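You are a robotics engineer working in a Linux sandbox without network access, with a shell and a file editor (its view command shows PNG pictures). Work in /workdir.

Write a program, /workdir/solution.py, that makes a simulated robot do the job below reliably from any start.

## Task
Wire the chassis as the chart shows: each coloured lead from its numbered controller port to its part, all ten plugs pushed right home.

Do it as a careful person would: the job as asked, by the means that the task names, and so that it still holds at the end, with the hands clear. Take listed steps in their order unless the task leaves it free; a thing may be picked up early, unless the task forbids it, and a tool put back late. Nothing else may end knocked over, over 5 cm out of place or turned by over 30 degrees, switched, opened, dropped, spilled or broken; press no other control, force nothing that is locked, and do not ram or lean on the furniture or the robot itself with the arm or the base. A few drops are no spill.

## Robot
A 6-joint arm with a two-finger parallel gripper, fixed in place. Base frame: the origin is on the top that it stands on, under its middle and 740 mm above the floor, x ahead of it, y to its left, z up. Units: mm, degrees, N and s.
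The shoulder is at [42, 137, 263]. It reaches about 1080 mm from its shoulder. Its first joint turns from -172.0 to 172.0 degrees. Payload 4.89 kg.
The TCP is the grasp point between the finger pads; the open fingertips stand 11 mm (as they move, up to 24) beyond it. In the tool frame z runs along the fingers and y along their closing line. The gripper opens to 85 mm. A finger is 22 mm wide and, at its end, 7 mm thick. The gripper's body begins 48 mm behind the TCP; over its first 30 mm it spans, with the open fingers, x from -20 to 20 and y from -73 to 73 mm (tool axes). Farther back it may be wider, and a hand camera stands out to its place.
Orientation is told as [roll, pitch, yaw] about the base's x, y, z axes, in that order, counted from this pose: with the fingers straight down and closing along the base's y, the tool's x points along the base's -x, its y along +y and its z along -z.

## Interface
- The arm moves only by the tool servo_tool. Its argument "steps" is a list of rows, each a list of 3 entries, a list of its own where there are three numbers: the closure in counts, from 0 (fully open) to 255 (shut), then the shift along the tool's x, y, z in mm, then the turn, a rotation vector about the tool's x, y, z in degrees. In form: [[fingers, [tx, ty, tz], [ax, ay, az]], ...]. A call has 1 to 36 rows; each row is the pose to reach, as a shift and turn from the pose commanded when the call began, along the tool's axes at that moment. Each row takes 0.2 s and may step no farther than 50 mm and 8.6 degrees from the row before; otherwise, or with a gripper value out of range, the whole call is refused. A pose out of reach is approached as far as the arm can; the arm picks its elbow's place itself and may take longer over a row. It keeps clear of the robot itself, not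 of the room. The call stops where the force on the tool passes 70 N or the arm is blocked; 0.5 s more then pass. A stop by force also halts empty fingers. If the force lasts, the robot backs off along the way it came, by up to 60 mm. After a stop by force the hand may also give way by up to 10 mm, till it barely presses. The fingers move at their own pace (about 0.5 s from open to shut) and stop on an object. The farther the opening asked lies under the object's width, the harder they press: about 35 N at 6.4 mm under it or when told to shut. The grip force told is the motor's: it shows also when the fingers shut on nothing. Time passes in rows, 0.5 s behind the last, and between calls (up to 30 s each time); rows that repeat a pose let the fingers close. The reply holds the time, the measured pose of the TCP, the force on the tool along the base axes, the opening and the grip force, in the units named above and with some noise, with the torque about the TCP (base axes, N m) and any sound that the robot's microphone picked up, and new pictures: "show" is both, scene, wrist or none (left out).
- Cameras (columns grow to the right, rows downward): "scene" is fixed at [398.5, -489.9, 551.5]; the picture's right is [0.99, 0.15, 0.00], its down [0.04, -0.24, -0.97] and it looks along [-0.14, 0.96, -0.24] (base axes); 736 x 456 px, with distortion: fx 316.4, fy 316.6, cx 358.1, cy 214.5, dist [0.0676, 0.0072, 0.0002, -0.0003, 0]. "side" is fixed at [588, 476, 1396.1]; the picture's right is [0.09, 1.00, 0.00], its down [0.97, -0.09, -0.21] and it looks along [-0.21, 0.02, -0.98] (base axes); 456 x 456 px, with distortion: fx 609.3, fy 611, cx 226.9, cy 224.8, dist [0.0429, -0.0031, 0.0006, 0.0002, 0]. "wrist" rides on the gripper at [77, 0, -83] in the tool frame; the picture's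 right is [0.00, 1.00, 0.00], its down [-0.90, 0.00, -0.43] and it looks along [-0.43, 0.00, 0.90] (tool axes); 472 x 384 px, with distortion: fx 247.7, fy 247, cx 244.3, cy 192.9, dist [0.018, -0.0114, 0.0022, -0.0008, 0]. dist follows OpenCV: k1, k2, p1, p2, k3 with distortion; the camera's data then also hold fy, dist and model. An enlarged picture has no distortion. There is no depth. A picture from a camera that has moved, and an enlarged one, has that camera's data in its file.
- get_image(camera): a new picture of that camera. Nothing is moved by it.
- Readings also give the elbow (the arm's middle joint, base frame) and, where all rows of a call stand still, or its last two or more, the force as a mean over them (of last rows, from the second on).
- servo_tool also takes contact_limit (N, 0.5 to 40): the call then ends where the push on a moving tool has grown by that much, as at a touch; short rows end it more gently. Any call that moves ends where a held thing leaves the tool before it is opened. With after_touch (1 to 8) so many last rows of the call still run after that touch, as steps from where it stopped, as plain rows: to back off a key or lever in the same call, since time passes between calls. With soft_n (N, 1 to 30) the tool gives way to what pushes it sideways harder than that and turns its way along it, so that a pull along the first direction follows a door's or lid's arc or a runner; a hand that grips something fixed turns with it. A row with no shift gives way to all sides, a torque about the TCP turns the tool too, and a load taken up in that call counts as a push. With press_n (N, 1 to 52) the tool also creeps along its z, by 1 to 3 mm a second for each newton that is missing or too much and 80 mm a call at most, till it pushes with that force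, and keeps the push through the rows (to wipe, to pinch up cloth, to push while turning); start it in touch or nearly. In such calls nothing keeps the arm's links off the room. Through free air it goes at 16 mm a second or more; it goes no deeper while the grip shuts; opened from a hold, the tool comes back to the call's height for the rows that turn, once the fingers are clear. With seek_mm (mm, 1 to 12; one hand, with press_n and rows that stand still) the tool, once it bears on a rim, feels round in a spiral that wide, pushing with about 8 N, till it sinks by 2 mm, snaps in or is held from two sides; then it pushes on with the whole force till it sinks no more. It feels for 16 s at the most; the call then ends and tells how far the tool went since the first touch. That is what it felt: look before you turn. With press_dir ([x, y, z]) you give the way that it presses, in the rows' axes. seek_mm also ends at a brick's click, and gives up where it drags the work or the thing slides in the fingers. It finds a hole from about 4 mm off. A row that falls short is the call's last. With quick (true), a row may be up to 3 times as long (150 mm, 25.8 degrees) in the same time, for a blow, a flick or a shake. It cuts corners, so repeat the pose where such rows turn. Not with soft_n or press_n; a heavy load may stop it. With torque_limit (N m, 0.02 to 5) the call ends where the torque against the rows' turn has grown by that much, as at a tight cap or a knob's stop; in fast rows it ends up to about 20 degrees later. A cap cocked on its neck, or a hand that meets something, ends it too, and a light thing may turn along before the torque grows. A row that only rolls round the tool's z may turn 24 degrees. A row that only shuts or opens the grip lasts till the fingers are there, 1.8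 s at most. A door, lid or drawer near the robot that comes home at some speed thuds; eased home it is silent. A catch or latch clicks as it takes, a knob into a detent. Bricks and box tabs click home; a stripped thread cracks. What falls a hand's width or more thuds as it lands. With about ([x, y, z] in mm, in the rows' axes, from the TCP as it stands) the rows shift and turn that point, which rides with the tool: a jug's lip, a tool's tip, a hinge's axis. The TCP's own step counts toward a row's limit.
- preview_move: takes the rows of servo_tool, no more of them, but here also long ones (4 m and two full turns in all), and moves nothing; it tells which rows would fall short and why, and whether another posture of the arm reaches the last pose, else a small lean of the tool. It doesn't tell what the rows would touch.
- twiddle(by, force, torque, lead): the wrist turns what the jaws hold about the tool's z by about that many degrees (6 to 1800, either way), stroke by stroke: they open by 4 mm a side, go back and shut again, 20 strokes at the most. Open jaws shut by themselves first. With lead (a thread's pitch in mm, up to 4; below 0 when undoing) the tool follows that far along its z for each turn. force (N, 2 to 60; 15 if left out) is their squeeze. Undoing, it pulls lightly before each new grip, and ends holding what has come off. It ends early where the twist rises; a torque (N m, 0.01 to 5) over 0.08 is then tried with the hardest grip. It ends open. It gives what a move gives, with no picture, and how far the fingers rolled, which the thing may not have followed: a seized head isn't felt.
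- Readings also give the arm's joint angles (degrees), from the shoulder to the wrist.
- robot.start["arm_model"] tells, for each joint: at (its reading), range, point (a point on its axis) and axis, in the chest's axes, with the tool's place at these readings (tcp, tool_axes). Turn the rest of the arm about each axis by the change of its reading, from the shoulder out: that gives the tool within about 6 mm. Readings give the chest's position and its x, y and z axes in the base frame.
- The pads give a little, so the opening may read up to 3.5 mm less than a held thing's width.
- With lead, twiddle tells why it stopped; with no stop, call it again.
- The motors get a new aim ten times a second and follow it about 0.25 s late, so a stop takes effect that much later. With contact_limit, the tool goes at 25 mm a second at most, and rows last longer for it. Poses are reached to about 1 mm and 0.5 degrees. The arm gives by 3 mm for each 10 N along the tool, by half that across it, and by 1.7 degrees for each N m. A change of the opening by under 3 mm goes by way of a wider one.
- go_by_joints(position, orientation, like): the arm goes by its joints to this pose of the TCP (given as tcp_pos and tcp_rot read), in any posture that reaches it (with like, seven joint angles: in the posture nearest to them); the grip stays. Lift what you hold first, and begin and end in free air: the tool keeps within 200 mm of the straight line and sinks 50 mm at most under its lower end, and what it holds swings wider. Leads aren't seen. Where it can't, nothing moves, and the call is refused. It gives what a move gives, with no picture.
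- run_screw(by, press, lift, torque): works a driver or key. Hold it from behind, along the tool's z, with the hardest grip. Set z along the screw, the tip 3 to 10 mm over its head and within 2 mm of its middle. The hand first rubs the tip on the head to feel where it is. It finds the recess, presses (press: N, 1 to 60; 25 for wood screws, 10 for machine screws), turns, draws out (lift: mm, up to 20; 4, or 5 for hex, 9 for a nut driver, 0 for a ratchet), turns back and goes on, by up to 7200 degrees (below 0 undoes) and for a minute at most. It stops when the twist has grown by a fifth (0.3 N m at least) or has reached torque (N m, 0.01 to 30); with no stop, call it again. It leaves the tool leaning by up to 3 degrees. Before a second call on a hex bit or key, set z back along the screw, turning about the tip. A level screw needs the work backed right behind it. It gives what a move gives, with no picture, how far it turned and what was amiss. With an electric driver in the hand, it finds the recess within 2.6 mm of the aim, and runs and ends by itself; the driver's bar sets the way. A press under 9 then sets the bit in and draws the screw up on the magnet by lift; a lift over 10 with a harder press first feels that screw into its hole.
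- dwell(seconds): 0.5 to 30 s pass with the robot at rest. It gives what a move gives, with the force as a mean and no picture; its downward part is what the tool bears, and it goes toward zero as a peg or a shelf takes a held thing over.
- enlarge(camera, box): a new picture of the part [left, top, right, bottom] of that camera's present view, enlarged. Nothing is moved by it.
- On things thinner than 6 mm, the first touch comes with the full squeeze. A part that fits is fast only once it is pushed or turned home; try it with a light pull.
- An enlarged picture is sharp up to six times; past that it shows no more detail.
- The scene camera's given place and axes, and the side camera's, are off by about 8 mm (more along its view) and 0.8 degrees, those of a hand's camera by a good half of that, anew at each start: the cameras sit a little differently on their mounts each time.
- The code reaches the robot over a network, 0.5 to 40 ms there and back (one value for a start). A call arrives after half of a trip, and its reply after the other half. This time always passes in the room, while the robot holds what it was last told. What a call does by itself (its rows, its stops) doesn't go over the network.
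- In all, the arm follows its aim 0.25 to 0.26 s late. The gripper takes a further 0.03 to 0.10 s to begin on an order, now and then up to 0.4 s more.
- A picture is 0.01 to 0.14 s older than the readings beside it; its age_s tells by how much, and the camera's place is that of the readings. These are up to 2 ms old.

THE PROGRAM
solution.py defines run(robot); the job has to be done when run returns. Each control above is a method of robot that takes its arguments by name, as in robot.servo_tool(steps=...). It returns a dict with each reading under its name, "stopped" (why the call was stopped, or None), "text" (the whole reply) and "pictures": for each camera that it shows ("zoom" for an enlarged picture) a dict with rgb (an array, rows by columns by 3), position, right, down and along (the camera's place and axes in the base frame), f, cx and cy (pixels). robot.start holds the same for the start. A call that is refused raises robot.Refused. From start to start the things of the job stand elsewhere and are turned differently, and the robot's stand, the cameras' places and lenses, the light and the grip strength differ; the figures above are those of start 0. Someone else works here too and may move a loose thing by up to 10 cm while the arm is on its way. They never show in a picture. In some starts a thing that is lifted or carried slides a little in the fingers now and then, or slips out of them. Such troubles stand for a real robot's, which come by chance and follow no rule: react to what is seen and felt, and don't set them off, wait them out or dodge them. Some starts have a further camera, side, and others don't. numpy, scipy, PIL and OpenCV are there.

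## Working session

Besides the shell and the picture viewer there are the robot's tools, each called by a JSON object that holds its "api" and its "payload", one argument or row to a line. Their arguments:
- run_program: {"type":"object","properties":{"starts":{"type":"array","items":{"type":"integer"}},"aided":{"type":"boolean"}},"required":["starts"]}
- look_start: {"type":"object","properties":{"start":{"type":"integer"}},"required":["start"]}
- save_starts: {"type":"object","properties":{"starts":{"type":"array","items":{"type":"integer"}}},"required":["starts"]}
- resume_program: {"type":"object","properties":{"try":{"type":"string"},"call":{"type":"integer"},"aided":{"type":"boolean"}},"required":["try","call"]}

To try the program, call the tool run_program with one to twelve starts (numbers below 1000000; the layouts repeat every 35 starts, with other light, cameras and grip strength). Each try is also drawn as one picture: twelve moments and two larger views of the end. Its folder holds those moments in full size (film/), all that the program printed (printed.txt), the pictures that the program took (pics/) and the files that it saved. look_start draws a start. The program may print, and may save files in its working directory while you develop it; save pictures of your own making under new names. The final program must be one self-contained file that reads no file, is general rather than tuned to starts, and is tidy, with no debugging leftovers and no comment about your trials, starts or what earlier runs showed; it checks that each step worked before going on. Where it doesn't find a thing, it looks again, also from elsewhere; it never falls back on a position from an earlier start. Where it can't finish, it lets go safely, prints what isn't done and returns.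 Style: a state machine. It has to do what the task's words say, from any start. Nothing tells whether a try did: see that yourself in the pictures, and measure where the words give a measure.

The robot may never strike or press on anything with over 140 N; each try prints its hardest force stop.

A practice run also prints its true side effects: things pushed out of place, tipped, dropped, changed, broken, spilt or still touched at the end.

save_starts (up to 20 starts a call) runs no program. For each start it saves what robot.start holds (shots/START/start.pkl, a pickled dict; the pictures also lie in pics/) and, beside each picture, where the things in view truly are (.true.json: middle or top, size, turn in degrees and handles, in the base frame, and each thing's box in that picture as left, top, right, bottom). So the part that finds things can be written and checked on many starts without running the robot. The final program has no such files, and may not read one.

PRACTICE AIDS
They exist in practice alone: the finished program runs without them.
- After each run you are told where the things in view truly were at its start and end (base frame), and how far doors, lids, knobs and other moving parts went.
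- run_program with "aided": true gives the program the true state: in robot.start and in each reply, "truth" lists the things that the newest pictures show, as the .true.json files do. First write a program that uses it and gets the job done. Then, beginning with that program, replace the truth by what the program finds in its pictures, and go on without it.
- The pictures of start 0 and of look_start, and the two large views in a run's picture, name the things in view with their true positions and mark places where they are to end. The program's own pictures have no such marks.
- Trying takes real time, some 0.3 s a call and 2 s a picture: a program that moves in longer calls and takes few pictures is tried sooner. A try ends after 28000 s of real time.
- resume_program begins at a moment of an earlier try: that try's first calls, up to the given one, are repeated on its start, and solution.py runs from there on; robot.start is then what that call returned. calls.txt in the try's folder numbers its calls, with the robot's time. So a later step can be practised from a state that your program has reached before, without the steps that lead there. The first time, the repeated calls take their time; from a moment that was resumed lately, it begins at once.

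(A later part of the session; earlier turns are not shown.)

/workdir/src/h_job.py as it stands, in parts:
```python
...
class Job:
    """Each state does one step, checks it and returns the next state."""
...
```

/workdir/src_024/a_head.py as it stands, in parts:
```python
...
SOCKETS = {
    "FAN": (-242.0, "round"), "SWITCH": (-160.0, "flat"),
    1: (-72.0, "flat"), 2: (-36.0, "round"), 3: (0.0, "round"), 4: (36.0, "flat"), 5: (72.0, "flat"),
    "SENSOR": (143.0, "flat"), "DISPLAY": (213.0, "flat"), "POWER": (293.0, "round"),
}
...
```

```bash
cd /workdir && cat src/a_head.py src/b_arm.py src/f_cables.py src/f_grasp.py
```

```text
"""Wire the chassis as its chart shows.

All seeing is done with the wrist camera, which is first calibrated on the row of sockets.
The job is a state machine (class Job); each state checks its own result and names the next.
Units: mm, degrees, N.
"""
import itertools
from collections import Counter
from dataclasses import dataclass, replace
from functools import lru_cache

import cv2
import numpy as np
from scipy import ndimage
from scipy.optimize import least_squares, minimize
from scipy.sparse.csgraph import connected_components
from scipy.spatial.distance import cdist
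from scipy.spatial.transform import Rotation

# ------------------------------------------------------------------ the parts

# Each socket's place along the chassis' front, counted from port 3, and its kind.
SOCKETS = {
    "FAN": (-242.0, "round"), "SWITCH": (-160.0, "flat"),
    1: (-72.0, "flat"), 2: (-36.0, "round"), 3: (0.0, "round"), 4: (36.0, "flat"), 5: (72.0, "flat"),
    "SENSOR": (143.0, "flat"), "DISPLAY": (213.0, "flat"), "POWER": (293.0, "round"),
}
SOCKET_HEIGHT = 48.0
BENCH_DEPTH = 275.0  # before the chassis' front
HOLE_AREA = {"round": 33.0, "flat": 117.0}

# The chassis' bulk as ranges (before its front, along it, above the bench): the parts and the tray.
CHASSIS_BULK = (((-120, 1), (-295, 338), (0, 114)), ((-120, 12), (-335, 375), (0, 20)))

# Each lead's kind of plug and its cable's length.
LEADS = {"yellow": ("flat", 230.0), "white": ("flat", 230.0), "blue": ("flat", 260.0),
         "black": ("round", 330.0), "red": ("round", 370.0)}
PLUG_LENGTH, PLUG_HEIGHT, RELIEF_LENGTH, CABLE_RADIUS = 28.0, 14.0, 10.0, 1.9
PLUG_WIDTH = {"round": 14.0, "flat": 17.0}
TIP_LENGTH = {"round": 10.0, "flat": 13.0}

UP = np.array([0.0, 0.0, 1.0])


def heading(angle):
    """The level unit vector at this angle from the base's x."""
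    return np.array([np.cos(np.radians(angle)), np.sin(np.radians(angle)), 0.0])


def wrap(angle):
    return (angle + 180.0) % 360.0 - 180.0


def ramp(value, zero, one):
    return np.clip((value - zero) / (one - zero), 0, 1)


def corners(ranges):
    return np.array(list(itertools.product(*ranges)), float)


def turn(yaw, roll, pitch):
    return Rotation.from_euler("ZXY", [yaw, roll, pitch], degrees=True).as_matrix()


def angles_of(matrix):
    """Yaw, roll and pitch as `turn` takes them."""
    return Rotation.from_matrix(matrix).as_euler("ZXY", degrees=True)


# ------------------------------------------------------------------ the arm

FINGERS_DOWN = np.diag([1.0, -1.0, -1.0])
ARM_ROOT = np.array([60.0, 0.0, 263.0])
SHOULDER_SIDE, UPPER_ARM, FOREARM = 138.0, 425.0, 392.0
WRIST_BACK, WRIST_SIDE, WRIST_LINK, WRIST_RADIUS = 242.0, 134.0, 100.0, 60.0
ROLL_JOINT_LIMIT, LEAST_SPAN = 170.0, 180.0
EASY_REACH = 860.0
ELBOW_LIMIT = -72.0  # a wall stands close behind the robot
OPEN, SHUT = 85.0, 0.0
FINGER_REACH, FINGER_HALF_WIDTH, PAD_THICKNESS, FINGER_THICKNESS = 24.0, 11.0, 7.0, 14.0


def finger_boxes(opening):
    """The pads, their backings and the knuckles, as ranges along the tool's axes."""
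    end = FINGER_REACH - 13 * (opening / OPEN) ** 2
    half, gap = FINGER_HALF_WIDTH, opening / 2
    one = [((-half, half), (gap, gap + PAD_THICKNESS), (end - 38, end)),
           ((-half, half), (gap, gap + FINGER_THICKNESS), (end - 38, end - 8)),
           ((-19, 19), (gap, gap + 26), (-48, end - 38))]
    return one + [(x, (-y[1], -y[0]), z) for x, y, z in one]


@dataclass(frozen=True)
class Pose:
    """A pose of the TCP. The camera stands out toward `yaw`, which counts on through whole turns;
    `tilt` leans the hand toward the camera's side and `roll` across that."""
    pos: np.ndarray
    yaw: float
    tilt: float = 0.0
    roll: float = 0.0

    @property
    def axes(self):
        return turn(self.yaw, self.roll, self.tilt) @ FINGERS_DOWN

    def place(self, points):
        """Where points given in the tool's frame lie."""
        return self.pos + points @ self.axes.T

    def shifted(self, by):
        return replace(self, pos=self.pos + by)

    def at_height(self, z):
        return replace(self, pos=np.array([self.pos[0], self.pos[1], z]))

    def toward(self, other, share):
        return Pose(self.pos + share * (other.pos - self.pos), self.yaw + share * (other.yaw - self.yaw),
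                    self.tilt + share * (other.tilt - self.tilt), self.roll + share * (other.roll - self.roll))

    def posture(self):
        """The elbow's x, the last joint's angle and the ends of the wrist's housings in this pose;
        None where it is out of reach."""
        x, _, z = self.axes.T
        wrist = self.pos - WRIST_BACK * z - ARM_ROOT
        radius = np.hypot(wrist[0], wrist[1])
        if radius < 1.3 * WRIST_SIDE:
            return None
        base = np.degrees(np.arctan2(wrist[1], wrist[0]) - np.arcsin(WRIST_SIDE / radius))
        ahead, across = heading(base), heading(base + 90)
        link = np.cross(across, z)
        link /= np.linalg.norm(link)
        out, up = (wrist + WRIST_LINK * link) @ ahead, (wrist + WRIST_LINK * link)[2]
        span = np.hypot(out, up)
        if not LEAST_SPAN < span < UPPER_ARM + FOREARM - 15:
            return None
        lean = np.arctan2(out, up) - np.arccos((UPPER_ARM ** 2 + span ** 2 - FOREARM ** 2) / (2 * UPPER_ARM * span))
        elbow = ARM_ROOT + SHOULDER_SIDE * across + UPPER_ARM * np.sin(lean) * ahead
        upright = base - 180 - self.yaw
        roll = upright + wrap(np.degrees(np.arctan2(np.cross(link, x) @ z, link @ x)) - upright)
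        ends = np.array([np.zeros(3), 1.6 * WRIST_LINK * link, WRIST_LINK * link - WRIST_SIDE * across])
        return elbow[0], roll, ARM_ROOT + wrist + ends

    def reachable(self):
        posture = self.posture()
        return posture is not None and posture[0] > ELBOW_LIMIT and abs(posture[1]) < ROLL_JOINT_LIMIT


def rows_along(way, step=45.0, swing=8.0):
    """The poses that follow the first of `way`, at most `step` mm and `swing` degrees apart."""
    poses = []
    for a, b in zip(way, way[1:]):
        angle = np.linalg.norm([b.yaw - a.yaw, b.tilt - a.tilt, b.roll - a.roll])
        if abs(a.roll) > 3 or abs(b.roll) > 3:
            angle *= 1.3
        count = max(1, int(np.ceil(max(np.linalg.norm(b.pos - a.pos) / step, angle / swing))))
        poses += [a.toward(b, k / count) for k in range(1, count + 1)]
    return poses


def passable(way):
    return all(pose.reachable() for pose in rows_along(way, 45.0, 30.0))


class Arm:
    """Moves through poses given in the base frame, and keeps the last readings."""

    def __init__(self, robot):
        self.robot = robot
        self.opening, self.heard = OPEN, ""
        self.read(robot.start)

    def read(self, reply):
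        self.reply = reply
        self.heard += str(reply.get("heard", ""))
        rot = Rotation.from_euler("xyz", reply["tcp_rot"], degrees=True).as_matrix()
        yaw, roll, tilt = angles_of(rot @ np.diag([-1.0, 1.0, -1.0]) @ FINGERS_DOWN)
        joints = reply["joint angles"]
        upright = joints[0] - 180 - joints[-1]
        self.pose = Pose(np.array(reply["tcp_pos"], float), upright + wrap(yaw - upright), tilt, roll)
        return reply

    @property
    def width(self):
        return self.reply["grip_width"]

    def has_heard(self, sound):
        """Whether this sound came since it was last asked for."""
        before, self.heard = self.heard, self.heard.replace(sound, "")
        return sound in before

    def send(self, poses, **options):
        """One call through these poses. Returns why it stopped early, or None."""
        start, axes = self.pose.pos, self.pose.axes
        closure = int(round(np.clip(255 * (1 - self.opening / OPEN), 0, 255)))
        rows = [[closure, (axes.T @ (p.pos - start)).tolist(),
                 Rotation.from_matrix(axes.T @ p.axes).as_rotvec(degrees=True).tolist()] for p in poses]
        return self.read(self.robot.servo_tool(steps=rows, show="none", **options))["stopped"]

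    def move(self, *way, step=45.0, swing=8.0, rest=0, **options):
        """Go through the poses of `way` in rows of at most `step` mm and `swing` degrees, then
        stand for `rest` rows. Returns why it stopped early, or None."""
        poses = rows_along((self.pose,) + way, step, swing)
        poses += poses[-1:] * rest
        while poses:
            count = 1
            while count < min(36, len(poses)) and abs(poses[count].yaw - self.pose.yaw) < 160:
                count += 1
            stopped = self.send(poses[:count], **options)
            poses = poses[count:]
            if stopped:
                return stopped
            if poses:
                bridge = rows_along((self.pose, poses[0]), 49.0, 8.4)
                if len(bridge) > 3:
                    return "the arm fell behind"
                poses[:1] = bridge
        return None

    def settle(self, pose, within=0.5, tries=3):
        """Correct what is left of a move, till the TCP is this near the pose."""
        for _ in range(tries):
            if np.linalg.norm(pose.pos - self.pose.pos) <= within or self.move(pose, step=10.0):
                break

    def grip(self, opening):
        self.opening = opening
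        self.send([self.pose] * 3)


# ------------------------------------------------------------------ seeing cables

@dataclass(frozen=True)
class Clutter:
    """Points on the middle lines of the cables round a plug, which of them are on the plug's own
    lead, and points in other plugs."""
    strands: np.ndarray
    own: np.ndarray
    lumps: np.ndarray

    def seen_from(self, origin, yaw):
        """The same in a level frame."""
        axes = turn(yaw, 0, 0)
        return Clutter((self.strands - origin) @ axes, self.own, (self.lumps - origin) @ axes)


def middle_lines(share, scale):
    """The pixels on the middle lines of the cables in a colour's share. `scale` is pixels to the mm."""
    sigma = 1.2 * scale
    smooth = cv2.GaussianBlur(share, (0, 0), sigma)
    gy, gx = np.gradient(smooth)
    (gxy, gxx), gyy = np.gradient(gx), np.gradient(gy, axis=0)
    bend = (gxx + gyy - np.hypot(gxx - gyy, 2 * gxy)) / 2
    across = np.arctan2(-2 * gxy, gyy - gxx) / 2
    slope = gx * np.cos(across) + gy * np.sin(across)
    return (smooth > 0.3) & (bend * sigma ** 2 < -0.11) & (np.abs(slope) < -0.6 * bend)


def trace_strands(sights, lines, blind, bench):
    """Lift each sight's middle lines into space, to the height at which the other sights agree.
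    `blind` marks where a sight couldn't show such a line."""
    heights = bench + np.arange(CABLE_RADIUS - 0.75, 66, 0.75)
    gaps = [cv2.distanceTransform((~line).astype(np.uint8), cv2.DIST_L2, 5) for line in lines]
    strands = [np.zeros((0, 3))]
    for sight, line in zip(sights, lines):
        pixels = np.argwhere(line)[::2, ::-1]
        if not len(pixels):
            continue
        rays, place = sight.view.rays(pixels), sight.view.place
        points = place + rays[:, None] * ((heights - place[2]) / np.minimum(rays[:, 2:], -0.1))[..., None]
        misfit = np.zeros(points.shape[:2])
        for other, gap, unseen in zip(sights, gaps, blind):
            if other is not sight:
                at = other.view.project(points)
                hidden = sample(unseen, at, True) | ((sample(other.others, at, 0) > 0.5) & (heights < bench + 11))
                apart = sample(gap, at, 99) / other.scale(points)
                misfit += np.minimum(apart, np.where(hidden, 1.2, 2.0)) ** 2 / (len(sights) - 1)
        flat = points[:, 0, :2]
        weights = np.exp(-0.5 * (cdist(flat, flat) / 3.0) ** 2)
        misfit = weights @ misfit / weights.sum(axis=1, keepdims=True)
        rows, best = np.arange(len(points)), (misfit + 0.004 * heights).argmin(axis=1)
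        strands.append(points[rows, best][(misfit[rows, best] < 1.1) & (weights.sum(axis=1) > 3.5)])
    return np.vstack(strands)


def without_specks(points):
    """The points that join up into lengths of cable, thinned out to about one to the millimetre."""
    if not len(points):
        return points
    points = points[np.unique(np.round(points / 1.6), axis=0, return_index=True)[1]]
    count, labels = connected_components(cdist(points, points) < 3.5)
    lengths = np.array([np.linalg.norm(np.ptp(points[labels == label], axis=0)) for label in range(count)])
    return points[lengths[labels] > 9]


def find_clutter(sights, chassis, plug):
    """The cables and the other plugs round a plug."""
    side = np.arange(-90.0, 91.0, 3.0)
    grid = plug.centre * [1, 1, 0] + corners([side, side, chassis.bench + np.array([4.0, 8.0, 12.0])])
    lines, blind, thick = ({colour: [] for colour in (*LEADS, "metal")} for _ in range(3))
    for sight in sights:
        scale = sight.scale(plug.centre)
        itself = np.zeros(sight.known.shape, np.uint8)
        window, marks = sight.outline(plug)
        itself[window] = marks > 0
        itself = cv2.dilate(itself, disc(4 * scale)) > 0
        for colour in thick:
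            shown = sight.known & ~(itself & (colour in (plug.colour, "metal")))
            share = sight.shares[colour] * shown
            least = 4.5 if colour == "metal" else 8.0
            solid = cv2.morphologyEx((share > 0.5).astype(np.uint8), cv2.MORPH_OPEN, disc(least * scale))
            thick[colour].append(sample(solid, sight.view.project(grid), 0))
            lines[colour].append(middle_lines(share, scale) & (solid == 0))
            blind[colour].append(~shown | (solid > 0))

    strands = {}
    for colour in LEADS:
        points = trace_strands(sights, lines[colour], blind[colour], chassis.bench)
        local = (points - plug.centre) @ plug.axes
        tip, body = (np.all((local > piece.min(axis=0) - margin) & (local < piece.max(axis=0) + margin), axis=1)
                     for piece, margin in zip(plug_shape(plug.kind), (3.0 if colour == "white" else 1.0, 1.0)))
        strands[colour] = without_specks(points[~tip & ~body])
    own = np.concatenate([np.full(len(points), colour == plug.colour) for colour, points in strands.items()])
    lumps = np.any([np.all(solid, axis=0) for solid in thick.values()], axis=0)
    return Clutter(np.vstack(list(strands.values())), own, grid[lumps])


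# ------------------------------------------------------------------ taking hold of a plug

CLEAR_HEIGHT, CARRY_HEIGHT, CARRY_OUT, DRAG_HEIGHT, STRETCH_OUT = 135.0, 76.0, 135.0, 3.0, 220.0
# How much higher than its length a lead is lifted: off the bench, and out of the other leads' loops.
HOIST_EXTRA, REHANG_EXTRA = 60.0, 170.0
HAND_BOXES = [((-20, 20), (-66, 66), (-80, -48)), ((-40, 40), (-45, 45), (-150, -80)),
              ((55, 99), (-22, 22), (-110, -72))]
# Where the fingers may come down, along a plug and across it, to push a cable aside on their way to it.
ENTRIES = [(0, 0), (-12, 0), (12, 0), (-24, 0), (24, 0), (-36, 0), (36, 0), (50, 0)] + [
    (along, side * across) for along, across in ((0, 14), (0, 28), (0, 42), (-22, 22), (22, 22)) for side in (-1, 1)]
# The shifts that may draw a plug out from under a cable.
< truncated lines 339-420 >
...d.centre))
    goal = SOCKETS[socket][0]
    way = [start.shifted(max(CARRY_HEIGHT - up, 0) * UP)]
    if abs(goal - along) > 150:
        way.append(hold.pose(chassis.point(CARRY_OUT, goal + 70 * np.sign(along - goal), CARRY_HEIGHT), chassis.yaw))
    return way + approach(hold, chassis, socket, kind)


def lay_way(hold, chassis, socket, colour, side, share=1.0):
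    """Down before a socket with a hanging lead, so that its other end is drawn out flat toward a side,
    by this share of its length."""
    goal, (kind, length) = SOCKETS[socket][0], LEADS[colour]
    top = length + HOIST_EXTRA
    way = [hold.pose(chassis.point(out, goal + side * share * along, up), chassis.yaw)
           for out, along, up in ((150, length - 30, top), (85, 0.4 * length, 0.7 * top), (65, 25, 110))]
    return way + approach(hold, chassis, socket, kind)


def hoist_way(hold, start, chassis, socket, other_end):
    """From the bench up till the whole lead hangs, and down before a socket; None where it is out of reach."""
    side = np.sign(chassis.local(other_end.centre)[1] - SOCKETS[socket][0])
    rise = LEADS[other_end.colour][1] + HOIST_EXTRA - chassis.local(start.place(hold.centre))[2]
    way = [start.shifted(rise * UP)] + lay_way(hold, chassis, socket, other_end.colour, side)
    return way if passable([start] + way) else None


def rehang_way(hold, start, chassis, socket, colour, partner):
    """From a socket up till the whole lead hangs well above the others, and back to that socket;
    None where it is out of reach."""
    goal, top = SOCKETS[socket][0], LEADS[colour][1] + REHANG_EXTRA
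    side = np.sign(SOCKETS[partner][0] - goal)
    for share, inward in itertools.product((1.0, 0.8, 0.6, 0.4), (0, 60, 120, 180, 240)):
        way = [hold.pose(chassis.point(*place), chassis.yaw)
               for place in ((85, goal, 130), (110, goal - np.sign(goal) * inward, top))]
        way += lay_way(hold, chassis, socket, colour, side, share)
        if passable([start] + way):
            return way
    return None


def outstretched(chassis, anchor, colour, side):
    """The centre and the yaw of a plug that is drawn out nearly straight from the socket of its other end."""
    out = STRETCH_OUT - PLUG_LENGTH - RELIEF_LENGTH
    along = side * min(np.sqrt((LEADS[colour][1] + 5) ** 2 - out ** 2), out)
    return (chassis.point(STRETCH_OUT, SOCKETS[anchor][0] + along, PLUG_HEIGHT),
            chassis.yaw + np.degrees(np.arctan2(-along, -out)))


def trails(plug, chassis, socket):
    """Whether this plug would be dragged along the bench when its lead's other end goes to a socket."""
    return np.linalg.norm(plug.centre - chassis.socket(socket)) > LEADS[plug.colour][1] + 60


def finger_frame(points, tips, tilt):
    """How far points lie behind the fingers' middle, beside it and up from their tips."""
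    x, y, z = (points - tips).T
    sine, cosine = np.sin(np.radians(tilt)), np.cos(np.radians(tilt))
    return x * cosine - z * sine, np.abs(y), x * sine + z * cosine


def among_fingers(points, tips, tilt, opening, margin):
    """Which points lie in the fingers or between them."""
    behind, beside, up = finger_frame(points, tips, tilt)
    thick = np.interp(up + margin, (7, 9, 36, 44), (PAD_THICKNESS, FINGER_THICKNESS, FINGER_THICKNESS, 24))
    return (up > -margin) & (np.abs(behind) < FINGER_HALF_WIDTH + margin + 1) & (beside < opening / 2 + thick + margin)


def steps_to(end):
    return np.linspace(np.zeros(3), end, 2 + int(np.linalg.norm(end) / 8))


def entry_cost(near, tips, tilt, opening, entry):
    """What the fingers disturb on their way to a plug, and whether a raised cable gets between them."""
    slide = [tips + entry * [0, 0, 1] + step for step in steps_to(entry * [1, 1, 0])]
    struck, pushed = [], []
    for points, margin in ((near.strands, CABLE_RADIUS), (near.lumps, 0.0)):
        met = [among_fingers(points, place, tilt, opening, margin) for place in [tips] + slide]
        struck.append(met[-1] | (met[0] & ~met[1]))
        pushed.append(np.array(met[1:]) & ~struck[-1])
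    x, y, z = near.strands.T
    other = (z > RAISED) | ~near.own | (np.abs(y) > np.where(x > PLUG_LENGTH / 2, 5, 0))
    caught = np.sum(struck[0] & (z > RAISED) & ~(near.own & (x > PLUG_LENGTH / 2 + 9) & (np.abs(y) < 5)))
    cost = (0.06 * np.sum(struck[0] & other) + 0.25 * np.sum(pushed[0][:, other].any(axis=1))
            + 0.25 * struck[1].sum() + 0.04 * pushed[1].any(axis=0).sum()
            + 0.02 * np.linalg.norm(entry) + 0.06 * max(entry[0] - 12, 0))
    return cost, caught > 1


def escapes(plug, near, chassis, tilt, anchor):
    """The level shifts that a held plug could make, in its own frame, as (cost, clear, shift).
    `clear` tells that no cable is in the way or lies over it afterwards."""
    tips, width = np.array([3.0, 0.0, -2.0]), PLUG_WIDTH[plug.kind]
    x, y, z = near.strands.T
    raised = near.strands[(z > RAISED) & ~(near.own & (x > PLUG_LENGTH / 2) & (np.abs(y) < 0.35 * x))]
    nose = -PLUG_LENGTH / 2 - TIP_LENGTH[plug.kind]
    reach = None if anchor is None else max(np.linalg.norm(plug.centre - anchor), LEADS[plug.colour][1])

    def over(shift, margin):
        behind, beside, _ = finger_frame(raised, tips + shift, tilt)
        ahead = raised[:, 0] - shift[0]
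        half = width / 2 + np.where(ahead > -FINGER_HALF_WIDTH, FINGER_THICKNESS - 3, 0)
        above = (ahead > nose - margin) & (behind < FINGER_HALF_WIDTH + 2 * margin) & (beside < half + margin)
        return above.sum() > 1

    found = []
    for shift in ESCAPES:
        centre = plug.centre + turn(plug.yaw, 0, 0) @ shift
        out, before = chassis.local(centre)[0], chassis.local(plug.centre)[0]
        if out < min(before, 60) or out > max(before, 215) or (reach and np.linalg.norm(centre - anchor) > reach + 1):
            continue
        steps = steps_to(shift)
        met = np.array([among_fingers(raised, tips + step, tilt, width, CABLE_RADIUS).sum() > 1 for step in steps])
        pushing = np.cumsum(met & (np.cumsum(~met) > 0)) > 0
        bumped = np.any([np.all(np.abs(near.lumps - step)[:, :2] < (22, 14), axis=1) for step in steps], axis=0)
        cost = (0.02 * np.linalg.norm(shift) + 0.6 * pushing.sum() + 0.15 * met.sum() + min(0.01 * bumped.sum(), 1)
                + 2 * over(shift, 3) + 0.6 * over(shift, 8) + 0.3 * over(shift, 15)
                + 0.018 * max(np.linalg.norm((centre - ARM_ROOT)[:2]) - EASY_REACH, 0))
        found.append((cost, not (over(shift, 3) or pushing.any()), shift))
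    return sorted(found, key=lambda each: each[0])


def hand_at(plug, lean, tips, flipped, yaw, roll):
    """The hand's pose with the fingertips' middle at `tips` in the plug's level frame, and its hold."""
    hold = Hold.planned(flipped, lean + plug.pitch, tips[0], tips[2] + abs(roll) / 5)
    pose = hold.pose(plug.centre, yaw, roll=roll)
    return pose, Hold(flipped, lean, hold.centre)


def plan_grasp(plug, yaws, clutter, chassis, filled, socket, anchor, failed):
    """The grasp that disturbs least, or None. `yaws` are the plug's yaw as it may be counted on its way
    to the socket, the best first; `anchor` is where its other end is plugged in, and `failed` counts
    the manners that have gone wrong."""
    level, near = turn(plug.yaw, 0, 0), clutter.seen_from(plug.centre, plug.yaw)
    raised = near.strands[near.strands[:, 2] > RAISED]
    width = np.ptp((plug.pieces()[1] @ level)[:, 1])
    floor = max(chassis.bench - plug.centre[2], -PLUG_HEIGHT / 2 - 1.5)
    choices = []
    for lean in (15, 8, 25, 35, -8, -25):
        tilt = lean + plug.pitch
        stances = [stance for stance in itertools.product((False, True), yaws, (0, 13, -13))
                   if can_enter([hand_at(plug, lean, (3, 0, 2), *stance)[0]], width + 4, chassis, filled)]
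        if not stances or abs(tilt) > MOST_TILT:
            continue
        ways_out = escapes(plug, near, chassis, tilt, anchor)
        for back, low, slack, (along, across) in itertools.product((1, 5), (1.8, 4.8), (7, 4), ENTRIES):
            tips = np.array([back, 0, floor + low + FINGER_HALF_WIDTH * abs(np.sin(np.radians(tilt)))])
            entry = np.array([along, across, PLUG_HEIGHT / 2 + 3.5 - floor - low if across else 0.0])
            cost, caught = entry_cost(near, tips, tilt, width + slack, entry)
            manner = (lean, low, along, across)
            cost += 3 * failed[manner] + 0.03 * abs(lean - 15) + 0.1 * back + 0.15 * low - 0.15 * slack
            # A cable that was pushed aside must be left the way the fingers came.
            leaning = not caught and among_fingers(raised, tips, tilt, width, 0).sum() > 1
            usable = [way for way in ways_out
                      if not leaning or way[2] @ entry > 0.7 * np.linalg.norm(way[2]) * np.hypot(along, across)]
            onward = [way for way in usable if way[1] and lean > 0 and not caught]
            aside = [way for way in usable if np.linalg.norm(way[2]) > 30]
            for free, ways, extra in ((True, onward, 0), (False, aside, 3 + 2 * caught)):
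                for flipped, yaw, roll in stances if ways else ():
                    total = cost + ways[0][0] + extra + 3 * yaws.index(yaw) * free + 0.1 * abs(roll)
                    total += 0.3 * flipped + 3 * failed[flipped]
                    choices.append((total, (lean, tips, flipped, yaw, roll), entry,
                                    (width + slack + abs(roll) / 5, level @ ways[0][2], free, manner)))

    for _, placing, entry, rest in sorted(choices, key=lambda choice: choice[0]):
        pose, hold = hand_at(plug, *placing)
        grasp = Grasp(hold, [pose.shifted(level @ entry), pose.shifted(entry[2] * UP), pose], *rest)
        out = pose.shifted(grasp.escape)
        if (can_enter(grasp.way + [out], grasp.opening, chassis, filled)
                and (not grasp.free or passable([out] + carry_way(hold, out, chassis, socket, plug.kind)))):
            return grasp
    return None


def plan_pull(plug, clutter, chassis, filled):
    """A grasp of the plug's cable, by which the plug is drawn into the open; None if there is none."""
    cable = clutter.strands[clutter.own]
    relief = plug.pieces()[2].mean(axis=0)
    choices = []
    for point in cable[::4]:
        piece, far = cable[np.linalg.norm(cable - point, axis=1) < 9], np.linalg.norm(point - relief)
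        if len(piece) < 10 or far < 25 or (point - relief) @ heading(plug.yaw) < 0.5 * far:
            continue
        x, y, _ = np.linalg.svd(piece - piece.mean(axis=0))[2][0]
        yaw = chassis.yaw + wrap(2 * (np.degrees(np.arctan2(y, x)) - chassis.yaw)) / 2
        near = clutter.seen_from(point, yaw)
        tips = max(chassis.bench + 0.7 - point[2], -8) * UP
        cost = (0.02 * far + 0.1 * among_fingers(near.strands[~near.own], tips, 0, 14, CABLE_RADIUS + 2).sum()
                + 0.25 * among_fingers(near.lumps, tips, 0, 14, 0).sum())
        place = point + tips + FINGER_REACH * UP
        choices += [(cost + abs(each + 60) / 500, Pose(place, each)) for each in (yaw, yaw - 180)]
    for _, pose in sorted(choices, key=lambda each: each[0]):
        escape = 60 * heading(plug.yaw) * (heading(plug.yaw) @ chassis.out > 0) + 60 * chassis.out
        escape *= min(75 / np.linalg.norm(escape), max(235 - chassis.local(pose.pos)[0], 0) / (escape @ chassis.out))
        if can_enter([pose, pose.shifted(escape)], 14, chassis, filled):
            return Grasp(Hold(False, 0, FINGER_REACH * UP), [pose], 14, escape, False, BY_CABLE)
    return None


# ------------------------------------------------------------------ the order of work

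def overhang(socket, end, length):
    """Points (out, along) under the first half of a cable that loops from a socket to a place."""
    start = np.array([PLUG_LENGTH + RELIEF_LENGTH, SOCKETS[socket][0]])
    t = np.linspace(0, 1, 41)[:, None]
    loops = [start + (3 - 2 * t) * t * t * (end - start) + 3 * t * (1 - t) * [bulge, 0] for bulge in range(40, 300, 10)]
    loop = min(loops, key=lambda loop: abs(np.linalg.norm(np.diff(loop, axis=0), axis=1).sum() - length))
    return np.vstack([start - [20, 0], loop[:21]])


def next_socket(wiring, partners, loose, filled, chassis, tries):
    """Of the sockets in `loose` ({socket: its plug}), the one to fill first, so that over the whole
    order as few plugs as can be come to lie under wired leads or within their loops. A lead that has
    to be lifted whole comes down on top of the others, and is finished before they are moved."""
    places = {name: chassis.local(plug.centre)[:2] for name, plug in loose.items()}
    lifted = {name for name, plug in loose.items() if trails(plug, chassis, partners[name])}

    @lru_cache(maxsize=None)
    def hanging(name, closed):
        partner, length = partners[name], LEADS[wiring[name]][1]
        if closed or partner not in loose or partner in lifted:
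            return overhang(name, np.array([PLUG_LENGTH + RELIEF_LENGTH, SOCKETS[partner][0]]), length)
        points = overhang(name, places[partner] + [PLUG_LENGTH / 2 + RELIEF_LENGTH, 0], length)
        return points[points[:, 0] < 150]

    @lru_cache(maxsize=None)
    def covered(name, *lead):
        points = hanging(*lead)
        apart = np.linalg.norm(points - places[name], axis=1)
        return np.max((1 + 3 * ramp(points[:, 0], 80, 45)) * ramp(apart, 42, 18))

    @lru_cache(maxsize=None)
    def penned(name, *lead):
        out, along = (hanging(*lead) - places[name]).T
        return np.max(ramp(np.abs(along), 35, 15) * ramp(out, -35, -10))

    def beside(name, other):
        """Whether a socket lies outside another lead's loop."""
        return (SOCKETS[other][0] > SOCKETS[name][0]) == (SOCKETS[partners[other]][0] > SOCKETS[name][0])

    def cost(name, done):
        partner, wired = partners[name], done | filled
        leads = [(other, partners[other] in wired) for other in wired - {partner}]
        total = 0.15 * sum(not closed for _, closed in leads)
        if not (name in lifted and partner in done):
            total += sum(covered(name, *lead) + penned(name, *lead) * (0.3 + 1.5 * beside(name, lead[0]))
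                         for lead in leads)
        if partner in loose and partner not in done:
            side = np.sign(SOCKETS[partner][0] - SOCKETS[name][0])
            total += 2.5 * ramp(side * (places[partner][1] - SOCKETS[name][0]), 0, -80)
            if partner in lifted:
                total += 2 * sum(max(penned(name, *lead), penned(partner, *lead)) for lead in leads)
        return total

    @lru_cache(maxsize=None)
    def rest(done):
        left = [name for name in loose if name not in done]
        on_top = [name for name in left if name in lifted and partners[name] in done]
        return min((cost(name, done) + rest(done | {name}) for name in on_top or left), default=0.0)

    def whole(name):
        return cost(name, frozenset()) + rest(frozenset({name})) + 1.5 * max(tries[name] - 2, 0)

    return min(loose, key=whole)
```

```bash
cd /workdir && cat tools/res.py; cat /tmp/stop.py; cat build.sh; cat src/z_dev.py; cat tools/t; tail -40 runs/022_start46/solution.py
```

```text
"""python tools/res.py RUN CALL  -> /tmp/res.py: a dev snippet that restores the job's state at a survey's beginning"""
exec(open('/workdir/tools/replay.py').read())
import re
d,call='runs/'+sys.argv[1],int(sys.argv[2])
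cam,ch,V,log=replay(d); seats={}; k=0
for l in open(d+'/trace.txt'):
    m=re.match(r'\s*(\d+) t=',l)
    if m:
        if int(m[1])>call: break
    m=re.match(r'\s+g(\w+)=(\S+)',l)
    if m:
        n=int(m[1]) if m[1].isdigit() else m[1]
        if m[2]=='None': seats.pop(n,None)
        else: seats[n]=float(m[2])
open('/tmp/res.py','w').write(f'''
_run0=run
def run(robot):
    p=robot.get_image(camera="wrist")["pictures"]; r=robot.dwell(seconds=0.5); r["pictures"]=p
    try: robot.start=r
    except Exception: robot.start.update(r)
    _run0(robot)
def _loc(self):
    self.camera.set_error(np.array({cam.error.tolist()})); self.chassis=Chassis(np.array({ch.origin.tolist()}),{float(ch.yaw)})
    for port,colour,part in [(1,"yellow","SWITCH"),(2,"black","FAN"),(3,"red","POWER"),(4,"white","SENSOR"),(5,"blue","DISPLAY")]:
        self.wiring.update({{port:colour,part:colour}}); self.partners.update({{port:part,part:port}})
    self.seats={seats!r}; self.filled=set(self.seats); self.fast=set(self.seats); self.snapped=set(self.seats)
    return self.survey
Job.locate=_loc
''')
print(seats)
_sv=Job.survey
def _s(self):
    self.n=getattr(self,'n',0)+1
    if STOP(self): return None
    return _sv(self)
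_s.__name__='survey'; Job.survey=_s
#!/bin/bash
cd /workdir
cat src/[a-h]_*.py > solution.py
[ "$1" = final ] || cat src/z_dev.py $2 >> solution.py
python -m py_compile solution.py && wc -l solution.py


# ---- development only: record every call, trace the states
import pickle as _pickle, time as _time, traceback as _tb
np.set_printoptions(precision=1, suppress=True, linewidth=170)
class _Recorder:
    def __init__(self, robot):
        self._r = robot; self.start = robot.start; self.Refused = robot.Refused; self.log = [('start', {}, self.slim(robot.start))]
        self.t0 = _time.time(); self.trace=[]
    def slim(self, r):
        r=dict(r)
        if 'pictures' in r:
            r['pictures']={k:dict(p,rgb=cv2.imencode('.png',p['rgb'])[1]) for k,p in r['pictures'].items()}
        return r
    def __getattr__(self, name):
        def call(**kw):
            r = getattr(self._r, name)(**kw)
            self.log.append((name, kw, self.slim(r))); return r
        return call
    def save(self):
        _pickle.dump(self.log, open('log.pkl', 'wb')); open('trace.txt','w').write('\n'.join(self.trace)+'\n')
_print=print
def _traced(name):
    f=getattr(Job,name)
    def g(self,*a,**k):
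        rb=self.arm.robot; k0=len(rb.log); t0=_time.process_time()
        nxt=f(self,*a,**k)
        line=f"{k0:4d} t={self.arm.reply['time']:.0f} {name}->{nxt.__name__ if nxt else None} cpu={_time.process_time()-t0:.0f}"
        p=self.plug
        if name in('survey','inspect') and p is not None:
            line+=f" {self.socket} {p.colour} {p.centre} y{p.yaw:.0f} p{p.pitch:.0f} r{p.roll:.0f}"
            T=[t for e in rb.log[-1:] for t in e[2].get('truth',[]) if t['name']==p.colour+' plug']
            if T and name=='inspect':
                t=min(T,key=lambda t:np.linalg.norm(t['centre']-p.centre)); line+=f" true {t['centre']} {wrap(t['yaw']-90):.0f} {t['tilt']}"
        if name=='inspect' and nxt.__name__=='take':
            G=self.grasp; line+=f" | flip={int(G.hold.flipped)} roll={G.way[-1].roll:.0f} {G.manner} open={G.opening:.0f} free={int(G.free)} esc={np.linalg.norm(G.escape):.0f}"
        if name=='take': line+=f" w={self.arm.width}"
        if name in('take','pull_out','carry','insert','draw_out','tip_over','put_down','reseat'):
            for i,(n,kw,r) in enumerate(rb.log[k0:]):
                if r.get('stopped') or 'heard' in r.get('text',''):
                    heard=[l[7:] for l in r['text'].split('\n') if l.startswith('heard')]
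                    st=(r.get('stopped') or '').replace('stopped in row ','').replace('the force on the tool changed by as much as was asked','F').split(';')[0][:50]
                    line+=f" [{k0+i} {st} {' '.join(heard)} {np.array(r['tcp_pos'])}]"
        for n,kw,r in rb.log[k0:]:
            if 'leant' in r.get('text',''): line+=' LEANT'
        rb.trace.append(line); return nxt
    g.__name__=name; setattr(Job,name,g)
for _n in ('locate','read','survey','inspect','unplug','pull_out','take','draw_out','tip_over','carry','insert','put_down','confirm','recover','check','reseat','finish'):
    if hasattr(Job,_n): _traced(_n)
_gap=Job.seat_gap
def _g(self,name):
    g=_gap(self,name); self.arm.robot.trace.append(f'     g{name}={g if g is None else round(g,1)}'); return g
Job.seat_gap=_g
_run=run
def run(robot):
    global print
    rb=_Recorder(robot)
    def print(*a): rb.trace.append('     !! '+' '.join(map(str,a)))
    try: _run(rb)
    except Exception: rb.trace.append(_tb.format_exc()); _print(_tb.format_exc()[-400:])
    finally:
        rb.save(); _print(sum('!!' in l for l in rb.trace)-1,'setbacks;',[l for l in rb.trace if '!!' in l][-1:],round(_time.time()-rb.t0),'s')
#!/bin/bash
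# only the attempts that were not plain successes
cd /workdir; python tools/tr.py "$@" | sed 's/flip=0 //;s/roll=0 //;s/free=1 //;s/esc=0 //;s/(15, 1.8, 0, 0) //;s/open=[0-9]* //;s/ g[A-Z0-9]*=-\?[01]\.[0-9]//g' | awk '/^==/{printf "\n%s: ",$2;next} / IN$/ && !/!!/{printf "%s ",$3;next} {printf "\n  %s\n  ",substr($0,1,230)}' | grep -v '^ *$'
    def print(*a): rb.trace.append('     !! '+' '.join(map(str,a)))
    try: _run(rb)
    except Exception: rb.trace.append(_tb.format_exc()); _print(_tb.format_exc()[-400:])
    finally:
        rb.save(); _print(sum('!!' in l for l in rb.trace)-1,'setbacks;',[l for l in rb.trace if '!!' in l][-1:],round(_time.time()-rb.t0),'s')

_run0=run
def run(robot):
    p=robot.get_image(camera="wrist")["pictures"]; r=robot.dwell(seconds=0.5); r["pictures"]=p
    try: robot.start=r
    except Exception: robot.start.update(r)
    _run0(robot)
def _loc(self):
    self.camera.set_error(np.array([-0.5185881819289727, -0.006937564092388729, 6.0799730413550215, -0.056128815558199985, -0.20573631207948437, 0.302523120989914])); self.chassis=Chassis(np.array([215.17219997199368, 498.17122014200925, 47.89347384248907]),0.06490762177280789)
    for port,colour,part in [(1,"yellow","SWITCH"),(2,"black","FAN"),(3,"red","POWER"),(4,"white","SENSOR"),(5,"blue","DISPLAY")]:
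        self.wiring.update({port:colour,part:colour}); self.partners.update({port:part,part:port})
    self.seats={'FAN': -1.2}; self.filled=set(self.seats); self.fast=set(self.seats)
    return self.survey
Job.locate=_loc
_sv=Job.survey
def _s(self):
    self.n=getattr(self,'n',0)+1
    if STOP(self): return None
    return _sv(self)
_s.__name__='survey'; Job.survey=_s
STOP=lambda j: 2 in j.filled or j.n>6
_l2=Job.locate
def _l3(self):
    self.checks=1
    for n in SOCKETS:
        if n!=2: self.tries[n]=99
    return _l2(self)
Job.locate=_l3
_c0=Job.carry
def _c1(self):
    if getattr(self,'thrown',0): return _c0(self)
    self.thrown=1; arm,ch,h=self.arm,self.chassis,self.grasp.hold
    arm.move(arm.pose.shifted(60*UP),h.pose(ch.point(230,-60,70),-70),h.pose(ch.point(310,-120,60),-130),h.pose(ch.point(355,-180,30),-165),step=15.0,swing=6.0,contact_limit=4.5)
    self.let_go(); return self.survey
_c1.__name__='carry'; Job.carry=_c1
```

```bash
cd /workdir && sed -n 1,95p src/f_grasp.py; echo ------; cut -c1-200 runs/027_start717900/trace.txt | sed -n 1,110p
```

```text
# ------------------------------------------------------------------ taking hold of a plug

CLEAR_HEIGHT, CARRY_HEIGHT, CARRY_OUT, DRAG_HEIGHT, STRETCH_OUT = 135.0, 76.0, 135.0, 3.0, 220.0
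# How much higher than its length a lead is lifted: off the bench, and out of the other leads' loops.
HOIST_EXTRA, REHANG_EXTRA = 60.0, 170.0
HAND_BOXES = [((-20, 20), (-66, 66), (-80, -48)), ((-40, 40), (-45, 45), (-150, -80)),
              ((55, 99), (-22, 22), (-110, -72))]
# Where the fingers may come down, along a plug and across it, to push a cable aside on their way to it.
ENTRIES = [(0, 0), (-12, 0), (12, 0), (-24, 0), (24, 0), (-36, 0), (36, 0), (50, 0)] + [
    (along, side * across) for along, across in ((0, 14), (0, 28), (0, 42), (-22, 22), (22, 22)) for side in (-1, 1)]
# The shifts that may draw a plug out from under a cable.
ESCAPES = [np.zeros(3)] + [radius * heading(angle) for radius in (12, 24, 38, 54, 72) for angle in range(0, 360, 20)]
# A cable this far above a plug's middle can lie over it.
RAISED = 4.0
MOST_TILT = 42.0
BY_CABLE, TO_RESEAT, TO_UNPLUG = ("by cable",), ("to reseat",), ("to unplug",)


@dataclass(frozen=True)
class Hold:
    """How a plug sits in the hand: `lean` is the hand's lean toward the cable when the plug is
    level, `centre` the plug's in the tool frame. `flipped` has the camera on the tip's side."""
    flipped: bool
    lean: float
    centre: np.ndarray

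    @staticmethod
    def planned(flipped, lean, back, rise):
        """The hold with the fingertips' middle so far behind and above the plug's centre."""
        hold = Hold(flipped, lean, np.zeros(3))
        axes = hold.pose(np.zeros(3), 0.0).axes
        return replace(hold, centre=FINGER_REACH * UP - axes.T @ [back, 0.0, rise])

    def pose(self, centre, yaw, pitch=0.0, roll=0.0):
        """The hand's pose that puts the plug so."""
        side = -1 if self.flipped else 1
        pose = Pose(np.zeros(3), yaw - 180 * self.flipped, side * (self.lean + pitch), side * roll)
        return pose.shifted(centre - pose.place(self.centre))

    def yaw(self, pose):
        return pose.yaw + 180 * self.flipped


@dataclass(frozen=True)
class Grasp:
    """The fingers come down at the first pose of `way` and shut at its last. The shift `escape` then
    draws the plug out from under other cables; `free` tells that it may be carried on from there."""
    hold: Hold
    way: list
    opening: float
    escape: np.ndarray
    free: bool
    manner: tuple


def hand_points(pose, opening):
    boxes = finger_boxes(opening) + HAND_BOXES
    return pose.place(np.vstack([corners([np.linspace(*span, 4) for span in box]) for box in boxes]))


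def hand_is_clear(pose, opening, chassis, filled):
    """Whether the hand and the wrist keep off the bench, the chassis and the plugs in its sockets."""
    plugs = [((0, PLUG_LENGTH + RELIEF_LENGTH), SOCKETS[name][0] + np.array([-9, 9]), SOCKET_HEIGHT + np.array([-7, 7]))
             for name in filled]
    low, high = np.moveaxis(np.array(list(CHASSIS_BULK) + plugs), 2, 0)
    for points, margin in ((hand_points(pose, opening), 1.5), (pose.posture()[2], WRIST_RADIUS)):
        points = chassis.local(points)[:, None]
        inside = np.all((points > low - margin) & (points < high + margin), axis=2)
        if inside.any() or points[..., 2].min() < margin - 1:
            return False
    return True


def can_enter(way, opening, chassis, filled):
    return (way[0].at_height(CLEAR_HEIGHT).reachable()
            and all(pose.reachable() and hand_is_clear(pose, opening, chassis, filled) for pose in way))


def grasp_in_socket(plug, manner):
    hold = Hold.planned(False, 15.0, 4.0, -2.0)
    return Grasp(hold, [hold.pose(plug.centre, plug.yaw)], PLUG_WIDTH[plug.kind] + 6, np.zeros(3), True, manner)


def approach(hold, chassis, socket, kind):
    """The last poses of a plug's way, down to just before its socket."""
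    near = PLUG_LENGTH / 2 + TIP_LENGTH[kind]
    return [hold.pose(chassis.point(near + gap, SOCKETS[socket][0], up), chassis.yaw)
            for gap, up in ((24, CARRY_HEIGHT), (14, SOCKET_HEIGHT + 2), (5, SOCKET_HEIGHT))]


def carry_way(hold, start, chassis, socket, kind):
    """From the bench up, along the chassis over the other leads, and down before a socket."""
    _, along, up = chassis.local(start.place(hold.centre))
    goal = SOCKETS[socket][0]
    way = [start.shifted(max(CARRY_HEIGHT - up, 0) * UP)]
------
   1 t=19 locate->read cpu=2
  15 t=22 read->survey cpu=0
  17 t=31 survey->inspect cpu=3 3 red [290.9 425.5   7.1] y3 p0 r0
  23 t=37 inspect->take cpu=6 3 red [289.8 426.    7.1] y3 p1 r0 true [290.0, 426.0, 7.0] 3 90 | flip=0 roll=0 (15, 1.8, 0, 0) open=21 free=1 esc=0
  29 t=51 take->draw_out cpu=0 w=13.8
  36 t=51 draw_out->carry cpu=0
  36 t=61 carry->insert cpu=0
  40 t=76 insert->confirm cpu=0 [40 6: F  [242.7 497.9  69.5]] [41 3: it sank and bears again, or is held from two si snap [235.1 497.7  70.7]] [42 9: F  [234.8 497.7  70.9]] [43 4: F  [235.  497.7  7
     g3=0.4
  46 t=80 confirm->survey cpu=0
  48 t=89 survey->inspect cpu=3 SWITCH yellow [275.3 648.6   7.1] y-29 p0 r0
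  54 t=96 inspect->take cpu=5 SWITCH yellow [275.2 649.9   7. ] y-34 p1 r0 true [274.0, 651.0, 7.0] -34 90 | flip=0 roll=0 (15, 1.8, 0, 0) open=24 free=1 esc=0
  60 t=110 take->draw_out cpu=0 w=16.9
  67 t=110 draw_out->carry cpu=0
  67 t=143 carry->insert cpu=0
  70 t=155 insert->confirm cpu=0 [70 5: F  [246.3 337.7  69.1]] [71 3: it sank and bears again, or is held from two si snap [234.6 338.   70. ]] [72 8: F  [234.5 338.1  70.1]] [73 5: F  [234.5 338.1  
     gSWITCH=0.0
  76 t=158 confirm->survey cpu=0
  78 t=168 survey->inspect cpu=3 1 yellow [439.1 505.2   7.1] y-122 p0 r0
  84 t=174 inspect->take cpu=7 1 yellow [437.6 502.5   8.1] y-121 p-2 r0 true [440.0, 505.0, 8.0] -120 85 | flip=0 roll=0 (8, 4.8, -36, 0) open=24 free=1 esc=72
  90 t=196 take->draw_out cpu=0 w=16.5
  99 t=200 draw_out->carry cpu=0
 100 t=213 carry->insert cpu=0
 104 t=225 insert->confirm cpu=0 [104 5: F  [244.9 426.3  69.8]] [105 3: it sank and bears again, or is held from two si  [233.9 425.7  72.1]] [106 7: F  [233.7 425.7  72.1]] [107 3: F  [233.7 425.7  
     g1=2.2
 110 t=228 confirm->reseat cpu=0
     !! yellow plug for 1: it is not right home
 112 t=228 reseat->take cpu=0
 112 t=239 take->insert cpu=0 w=16.8
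 119 t=251 insert->confirm cpu=0 [119 2: F  [240.7 425.7  69.9]] [120 3: it sank and bears again, or is held from two si snap [238.2 425.5  70.4]] [121 8: F  [238.1 425.4  70.6]] [122 4: F  [238.1 425
     g1=0.6
 125 t=255 confirm->survey cpu=0
 127 t=265 survey->inspect cpu=4 5 blue [301.9 794.5   7.1] y13 p0 r0
 133 t=270 inspect->take cpu=6 5 blue [302.2 793.8   7.2] y17 p0 r-0 true [301.0, 793.0, 7.0] 17 90 | flip=0 roll=0 (15, 1.8, 0, 0) open=24 free=1 esc=0
 139 t=286 take->draw_out cpu=0 w=16.5
 146 t=286 draw_out->carry cpu=0
 146 t=304 carry->insert cpu=0
 150 t=316 insert->confirm cpu=0 [150 5: F  [247.3 571.2  68.7]] [151 3: it sank and bears again, or is held from two si snap [233.6 570.3  69.4]] [152 7: F  [233.6 570.3  69.5]] [153 3: F  [233.6 570
     g5=0.6
 156 t=319 confirm->survey cpu=0
 158 t=328 survey->inspect cpu=3 DISPLAY blue [327.7 779.4   7.1] y-69 p0 r0
 164 t=336 inspect->take cpu=6 DISPLAY blue [328.  779.9   7.4] y-69 p1 r2 true [328.0, 781.0, 7.0] -69 90 | flip=0 roll=0 (15, 1.8, 0, 0) open=24 free=1 esc=0
 170 t=352 take->draw_out cpu=0 w=17.0
 177 t=352 draw_out->carry cpu=0
 177 t=362 carry->insert cpu=0
 181 t=375 insert->confirm cpu=0 [181 5: F  [247.2 711.2  68.1]] [182 3: it sank and bears again, or is held from two si snap [235.2 710.7  69.3]] [183 9: F  [235.  710.6  69.5]] [184 5: F  [235.3 710
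     gDISPLAY=0.6
 187 t=378 confirm->survey cpu=0
 189 t=387 survey->inspect cpu=3 POWER red [294.  529.4   7.1] y-55 p0 r0
 195 t=394 inspect->take cpu=6 POWER red [296.8 534.   10.5] y-46 p-7 r-24 true [297.0, 534.0, 11.0] -48 82 | flip=0 roll=0 (15, 1.8, -24, 0) open=22 free=1 esc=24
 201 t=413 take->draw_out cpu=0 w=13.7
 210 t=414 draw_out->carry cpu=0
     !! red plug for POWER: its lead caught on something
 211 t=430 carry->put_down cpu=0 [211 23: F  [327.8 743.6  92.1]]
 213 t=440 put_down->survey cpu=0
 217 t=447 survey->inspect cpu=2 POWER red [339.3 693.9   7.1] y-12 p0 r0
 223 t=454 inspect->take cpu=6 POWER red [339.  694.6   6.9] y-12 p0 r0 true [340.0, 694.0, 7.0] -10 90 | flip=0 roll=0 (15, 1.8, 0, 14) open=18 free=1 esc=38
 229 t=472 take->draw_out cpu=0 w=14.0
 239 t=475 draw_out->carry cpu=0
     !! red plug for POWER: its lead caught on something
 240 t=482 carry->put_down cpu=0 [240 11: F  [317.7 755.4  97.6]]
 242 t=491 put_down->survey cpu=0
 246 t=498 survey->inspect cpu=2 POWER red [333.1 696.2   7.1] y2 p0 r0
 252 t=507 inspect->take cpu=7 POWER red [331.9 696.3   7. ] y2 p-0 r-0 true [333.0, 696.0, 7.0] 4 90 | flip=0 roll=0 (15, 1.8, 0, 28) open=21 free=1 esc=38
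 258 t=528 take->draw_out cpu=0 w=14.0
 269 t=530 draw_out->carry cpu=0
     !! red plug for POWER: its lead caught on something
 270 t=537 carry->put_down cpu=0 [270 10: F  [317.2 758.8  97.7]]
 272 t=547 put_down->survey cpu=0
 276 t=554 survey->inspect cpu=2 SENSOR white [261.4 317.1   7.1] y-2 p0 r0
 282 t=560 inspect->take cpu=8 SENSOR white [262.8 316.2   6.9] y-0 p0 r0 true [262.0, 316.0, 7.0] 0 90 | flip=0 roll=0 (25, 1.8, 0, 0) open=24 free=1 esc=12
 288 t=576 take->draw_out cpu=0 w=16.7
 295 t=578 draw_out->carry cpu=0
 296 t=613 carry->insert cpu=0
 301 t=630 insert->confirm cpu=0 [301 8: F  [248.4 640.8  69.2]] [302 3: it sank and bears again, or is held from two si snap [239.9 640.6  70.8]] [303 8: F  [239.8 640.5  71. ]] [304 4: F  [239.8 640
     gSENSOR=0.4
 307 t=633 confirm->survey cpu=0
 309 t=642 survey->inspect cpu=2 4 white [413.8 458.6   7.1] y107 p0 r0
 315 t=649 inspect->take cpu=6 4 white [415.7 452.5   9.1] y105 p-0 r98 true [417.0, 450.0, 9.0] 107 90 | flip=1 roll=0 (15, 1.8, 0, 0) open=23 free=1 esc=0
 321 t=664 take->draw_out cpu=0 w=17.4
 326 t=664 draw_out->carry cpu=0
 326 t=678 carry->insert cpu=0
 330 t=690 insert->confirm cpu=0 [330 8: F  [242.1 534.2  70.1]] [331 3: it sank and bears again, or is held from two si  [232.6 533.6  72.3]] [332 7: F  [232.2 533.6  72.4]] [333 4: F  [232.3 533.7  
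     g4=3.6
 336 t=693 confirm->reseat cpu=0
     !! white plug for 4: it is not right home
 338 t=693 reseat->take cpu=0
 338 t=702 take->insert cpu=0 w=17.2
 342 t=717 insert->confirm cpu=0 [342 2: F  [242.4 534.2  68.6]] [343 3: it sank and bears again, or is held from two si snap [238.2 534.   69.9]] [344 7: F  [238.2 534.1  70.1]] [345 2: F  [238.3 534
     g4=0.2
 348 t=721 confirm->survey cpu=0
 350 t=729 survey->inspect cpu=1 FAN black [309.7 386.    7.1] y-11 p0 r0
 356 t=734 inspect->take cpu=5 FAN black [311.4 385.7   7.1] y-13 p-0 r-3 true [312.0, 386.0, 7.0] -14 90 | flip=0 roll=0 (15, 1.8, 0, 0) open=22 free=1 esc=24
 362 t=748 take->draw_out cpu=0 w=14.2
 369 t=749 draw_out->carry cpu=0
 370 t=761 carry->insert cpu=0
 374 t=773 insert->confirm cpu=0 [374 5: F  [246.6 256.3  69. ]] [375 3: it sank and bears again, or is held from two si snap [236.5 256.1  69.8]] [376 7: F  [236.3 256.1  70. ]] [377 3: F  [236.4 256
     gFAN=-0.2
 380 t=781 confirm->survey cpu=0
 383 t=794 survey->inspect cpu=1 2 black [339.8 473.2   7.1] y-54 p0 r0
 390 t=800 inspect->take cpu=6 2 black [338.8 473.9   7.5] y-55 p0 r83 true [339.0, 474.0, 7.0] -56 90 | flip=0 roll=0 (15, 1.8, 0, 0) open=22 free=1 esc=12
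 396 t=816 take->draw_out cpu=0 w=14.0
 403 t=817 draw_out->carry cpu=0
 404 t=827 carry->insert cpu=0
 408 t=838 insert->confirm cpu=0 [408 4: F  [246.5 461.7  68.6]] [409 3: it sank and bears again, or is held from two si snap [236.5 461.7  69.7]] [410 6: F  [236.5 461.8  69.9]] [411 3: F  [236.7 461
     g2=-0.8
 414 t=841 confirm->survey cpu=0
 416 t=850 survey->inspect cpu=1 POWER red [349.5 706.5   7.1] y-4 p0 r0
 422 t=854 inspect->take cpu=6 POWER red [350.4 706.4   6.9] y-5 p-0 r0 true [351.0, 706.0, 7.0] -3 90 | flip=0 roll=0 (15, 1.8, 12, 0) open=21 free=1 esc=24
 428 t=871 take->draw_out cpu=0 w=14.1
```

```bash
cd /workdir && python tools/res.py 027_start717900 189 && cat /tmp/res.py /tmp/stop.py > /tmp/x.py && cat >> /tmp/x.py <<'E'
STOP=lambda j: 'POWER' in j.filled and 3 in j.filled or j.n>9
_l2=Job.locate
def _l3(self):
    for n in SOCKETS:
        if n not in (3,'POWER'): self.tries[n]=99
    return _l2(self)
Job.locate=_l3
E
./build.sh x /tmp/x.py; sed -n 185,196p runs/027_start717900/calls.txt | cut -c1-200
```

```text
{3: 0.4, 'SWITCH': 0.0, 1: 0.6, 5: 0.6, 'DISPLAY': 0.6}
1797 solution.py
185 372.8 s servo_tool
186 374.8 s servo_tool
187 378.1 s servo_tool
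188 378.2 s enlarge
189 381.6 s servo_tool
190 381.6 s get_image
191 384.3 s servo_tool
192 384.3 s get_image
193 387.1 s servo_tool
194 387.2 s get_image
195 390.9 s servo_tool
196 391.0 s enlarge
```

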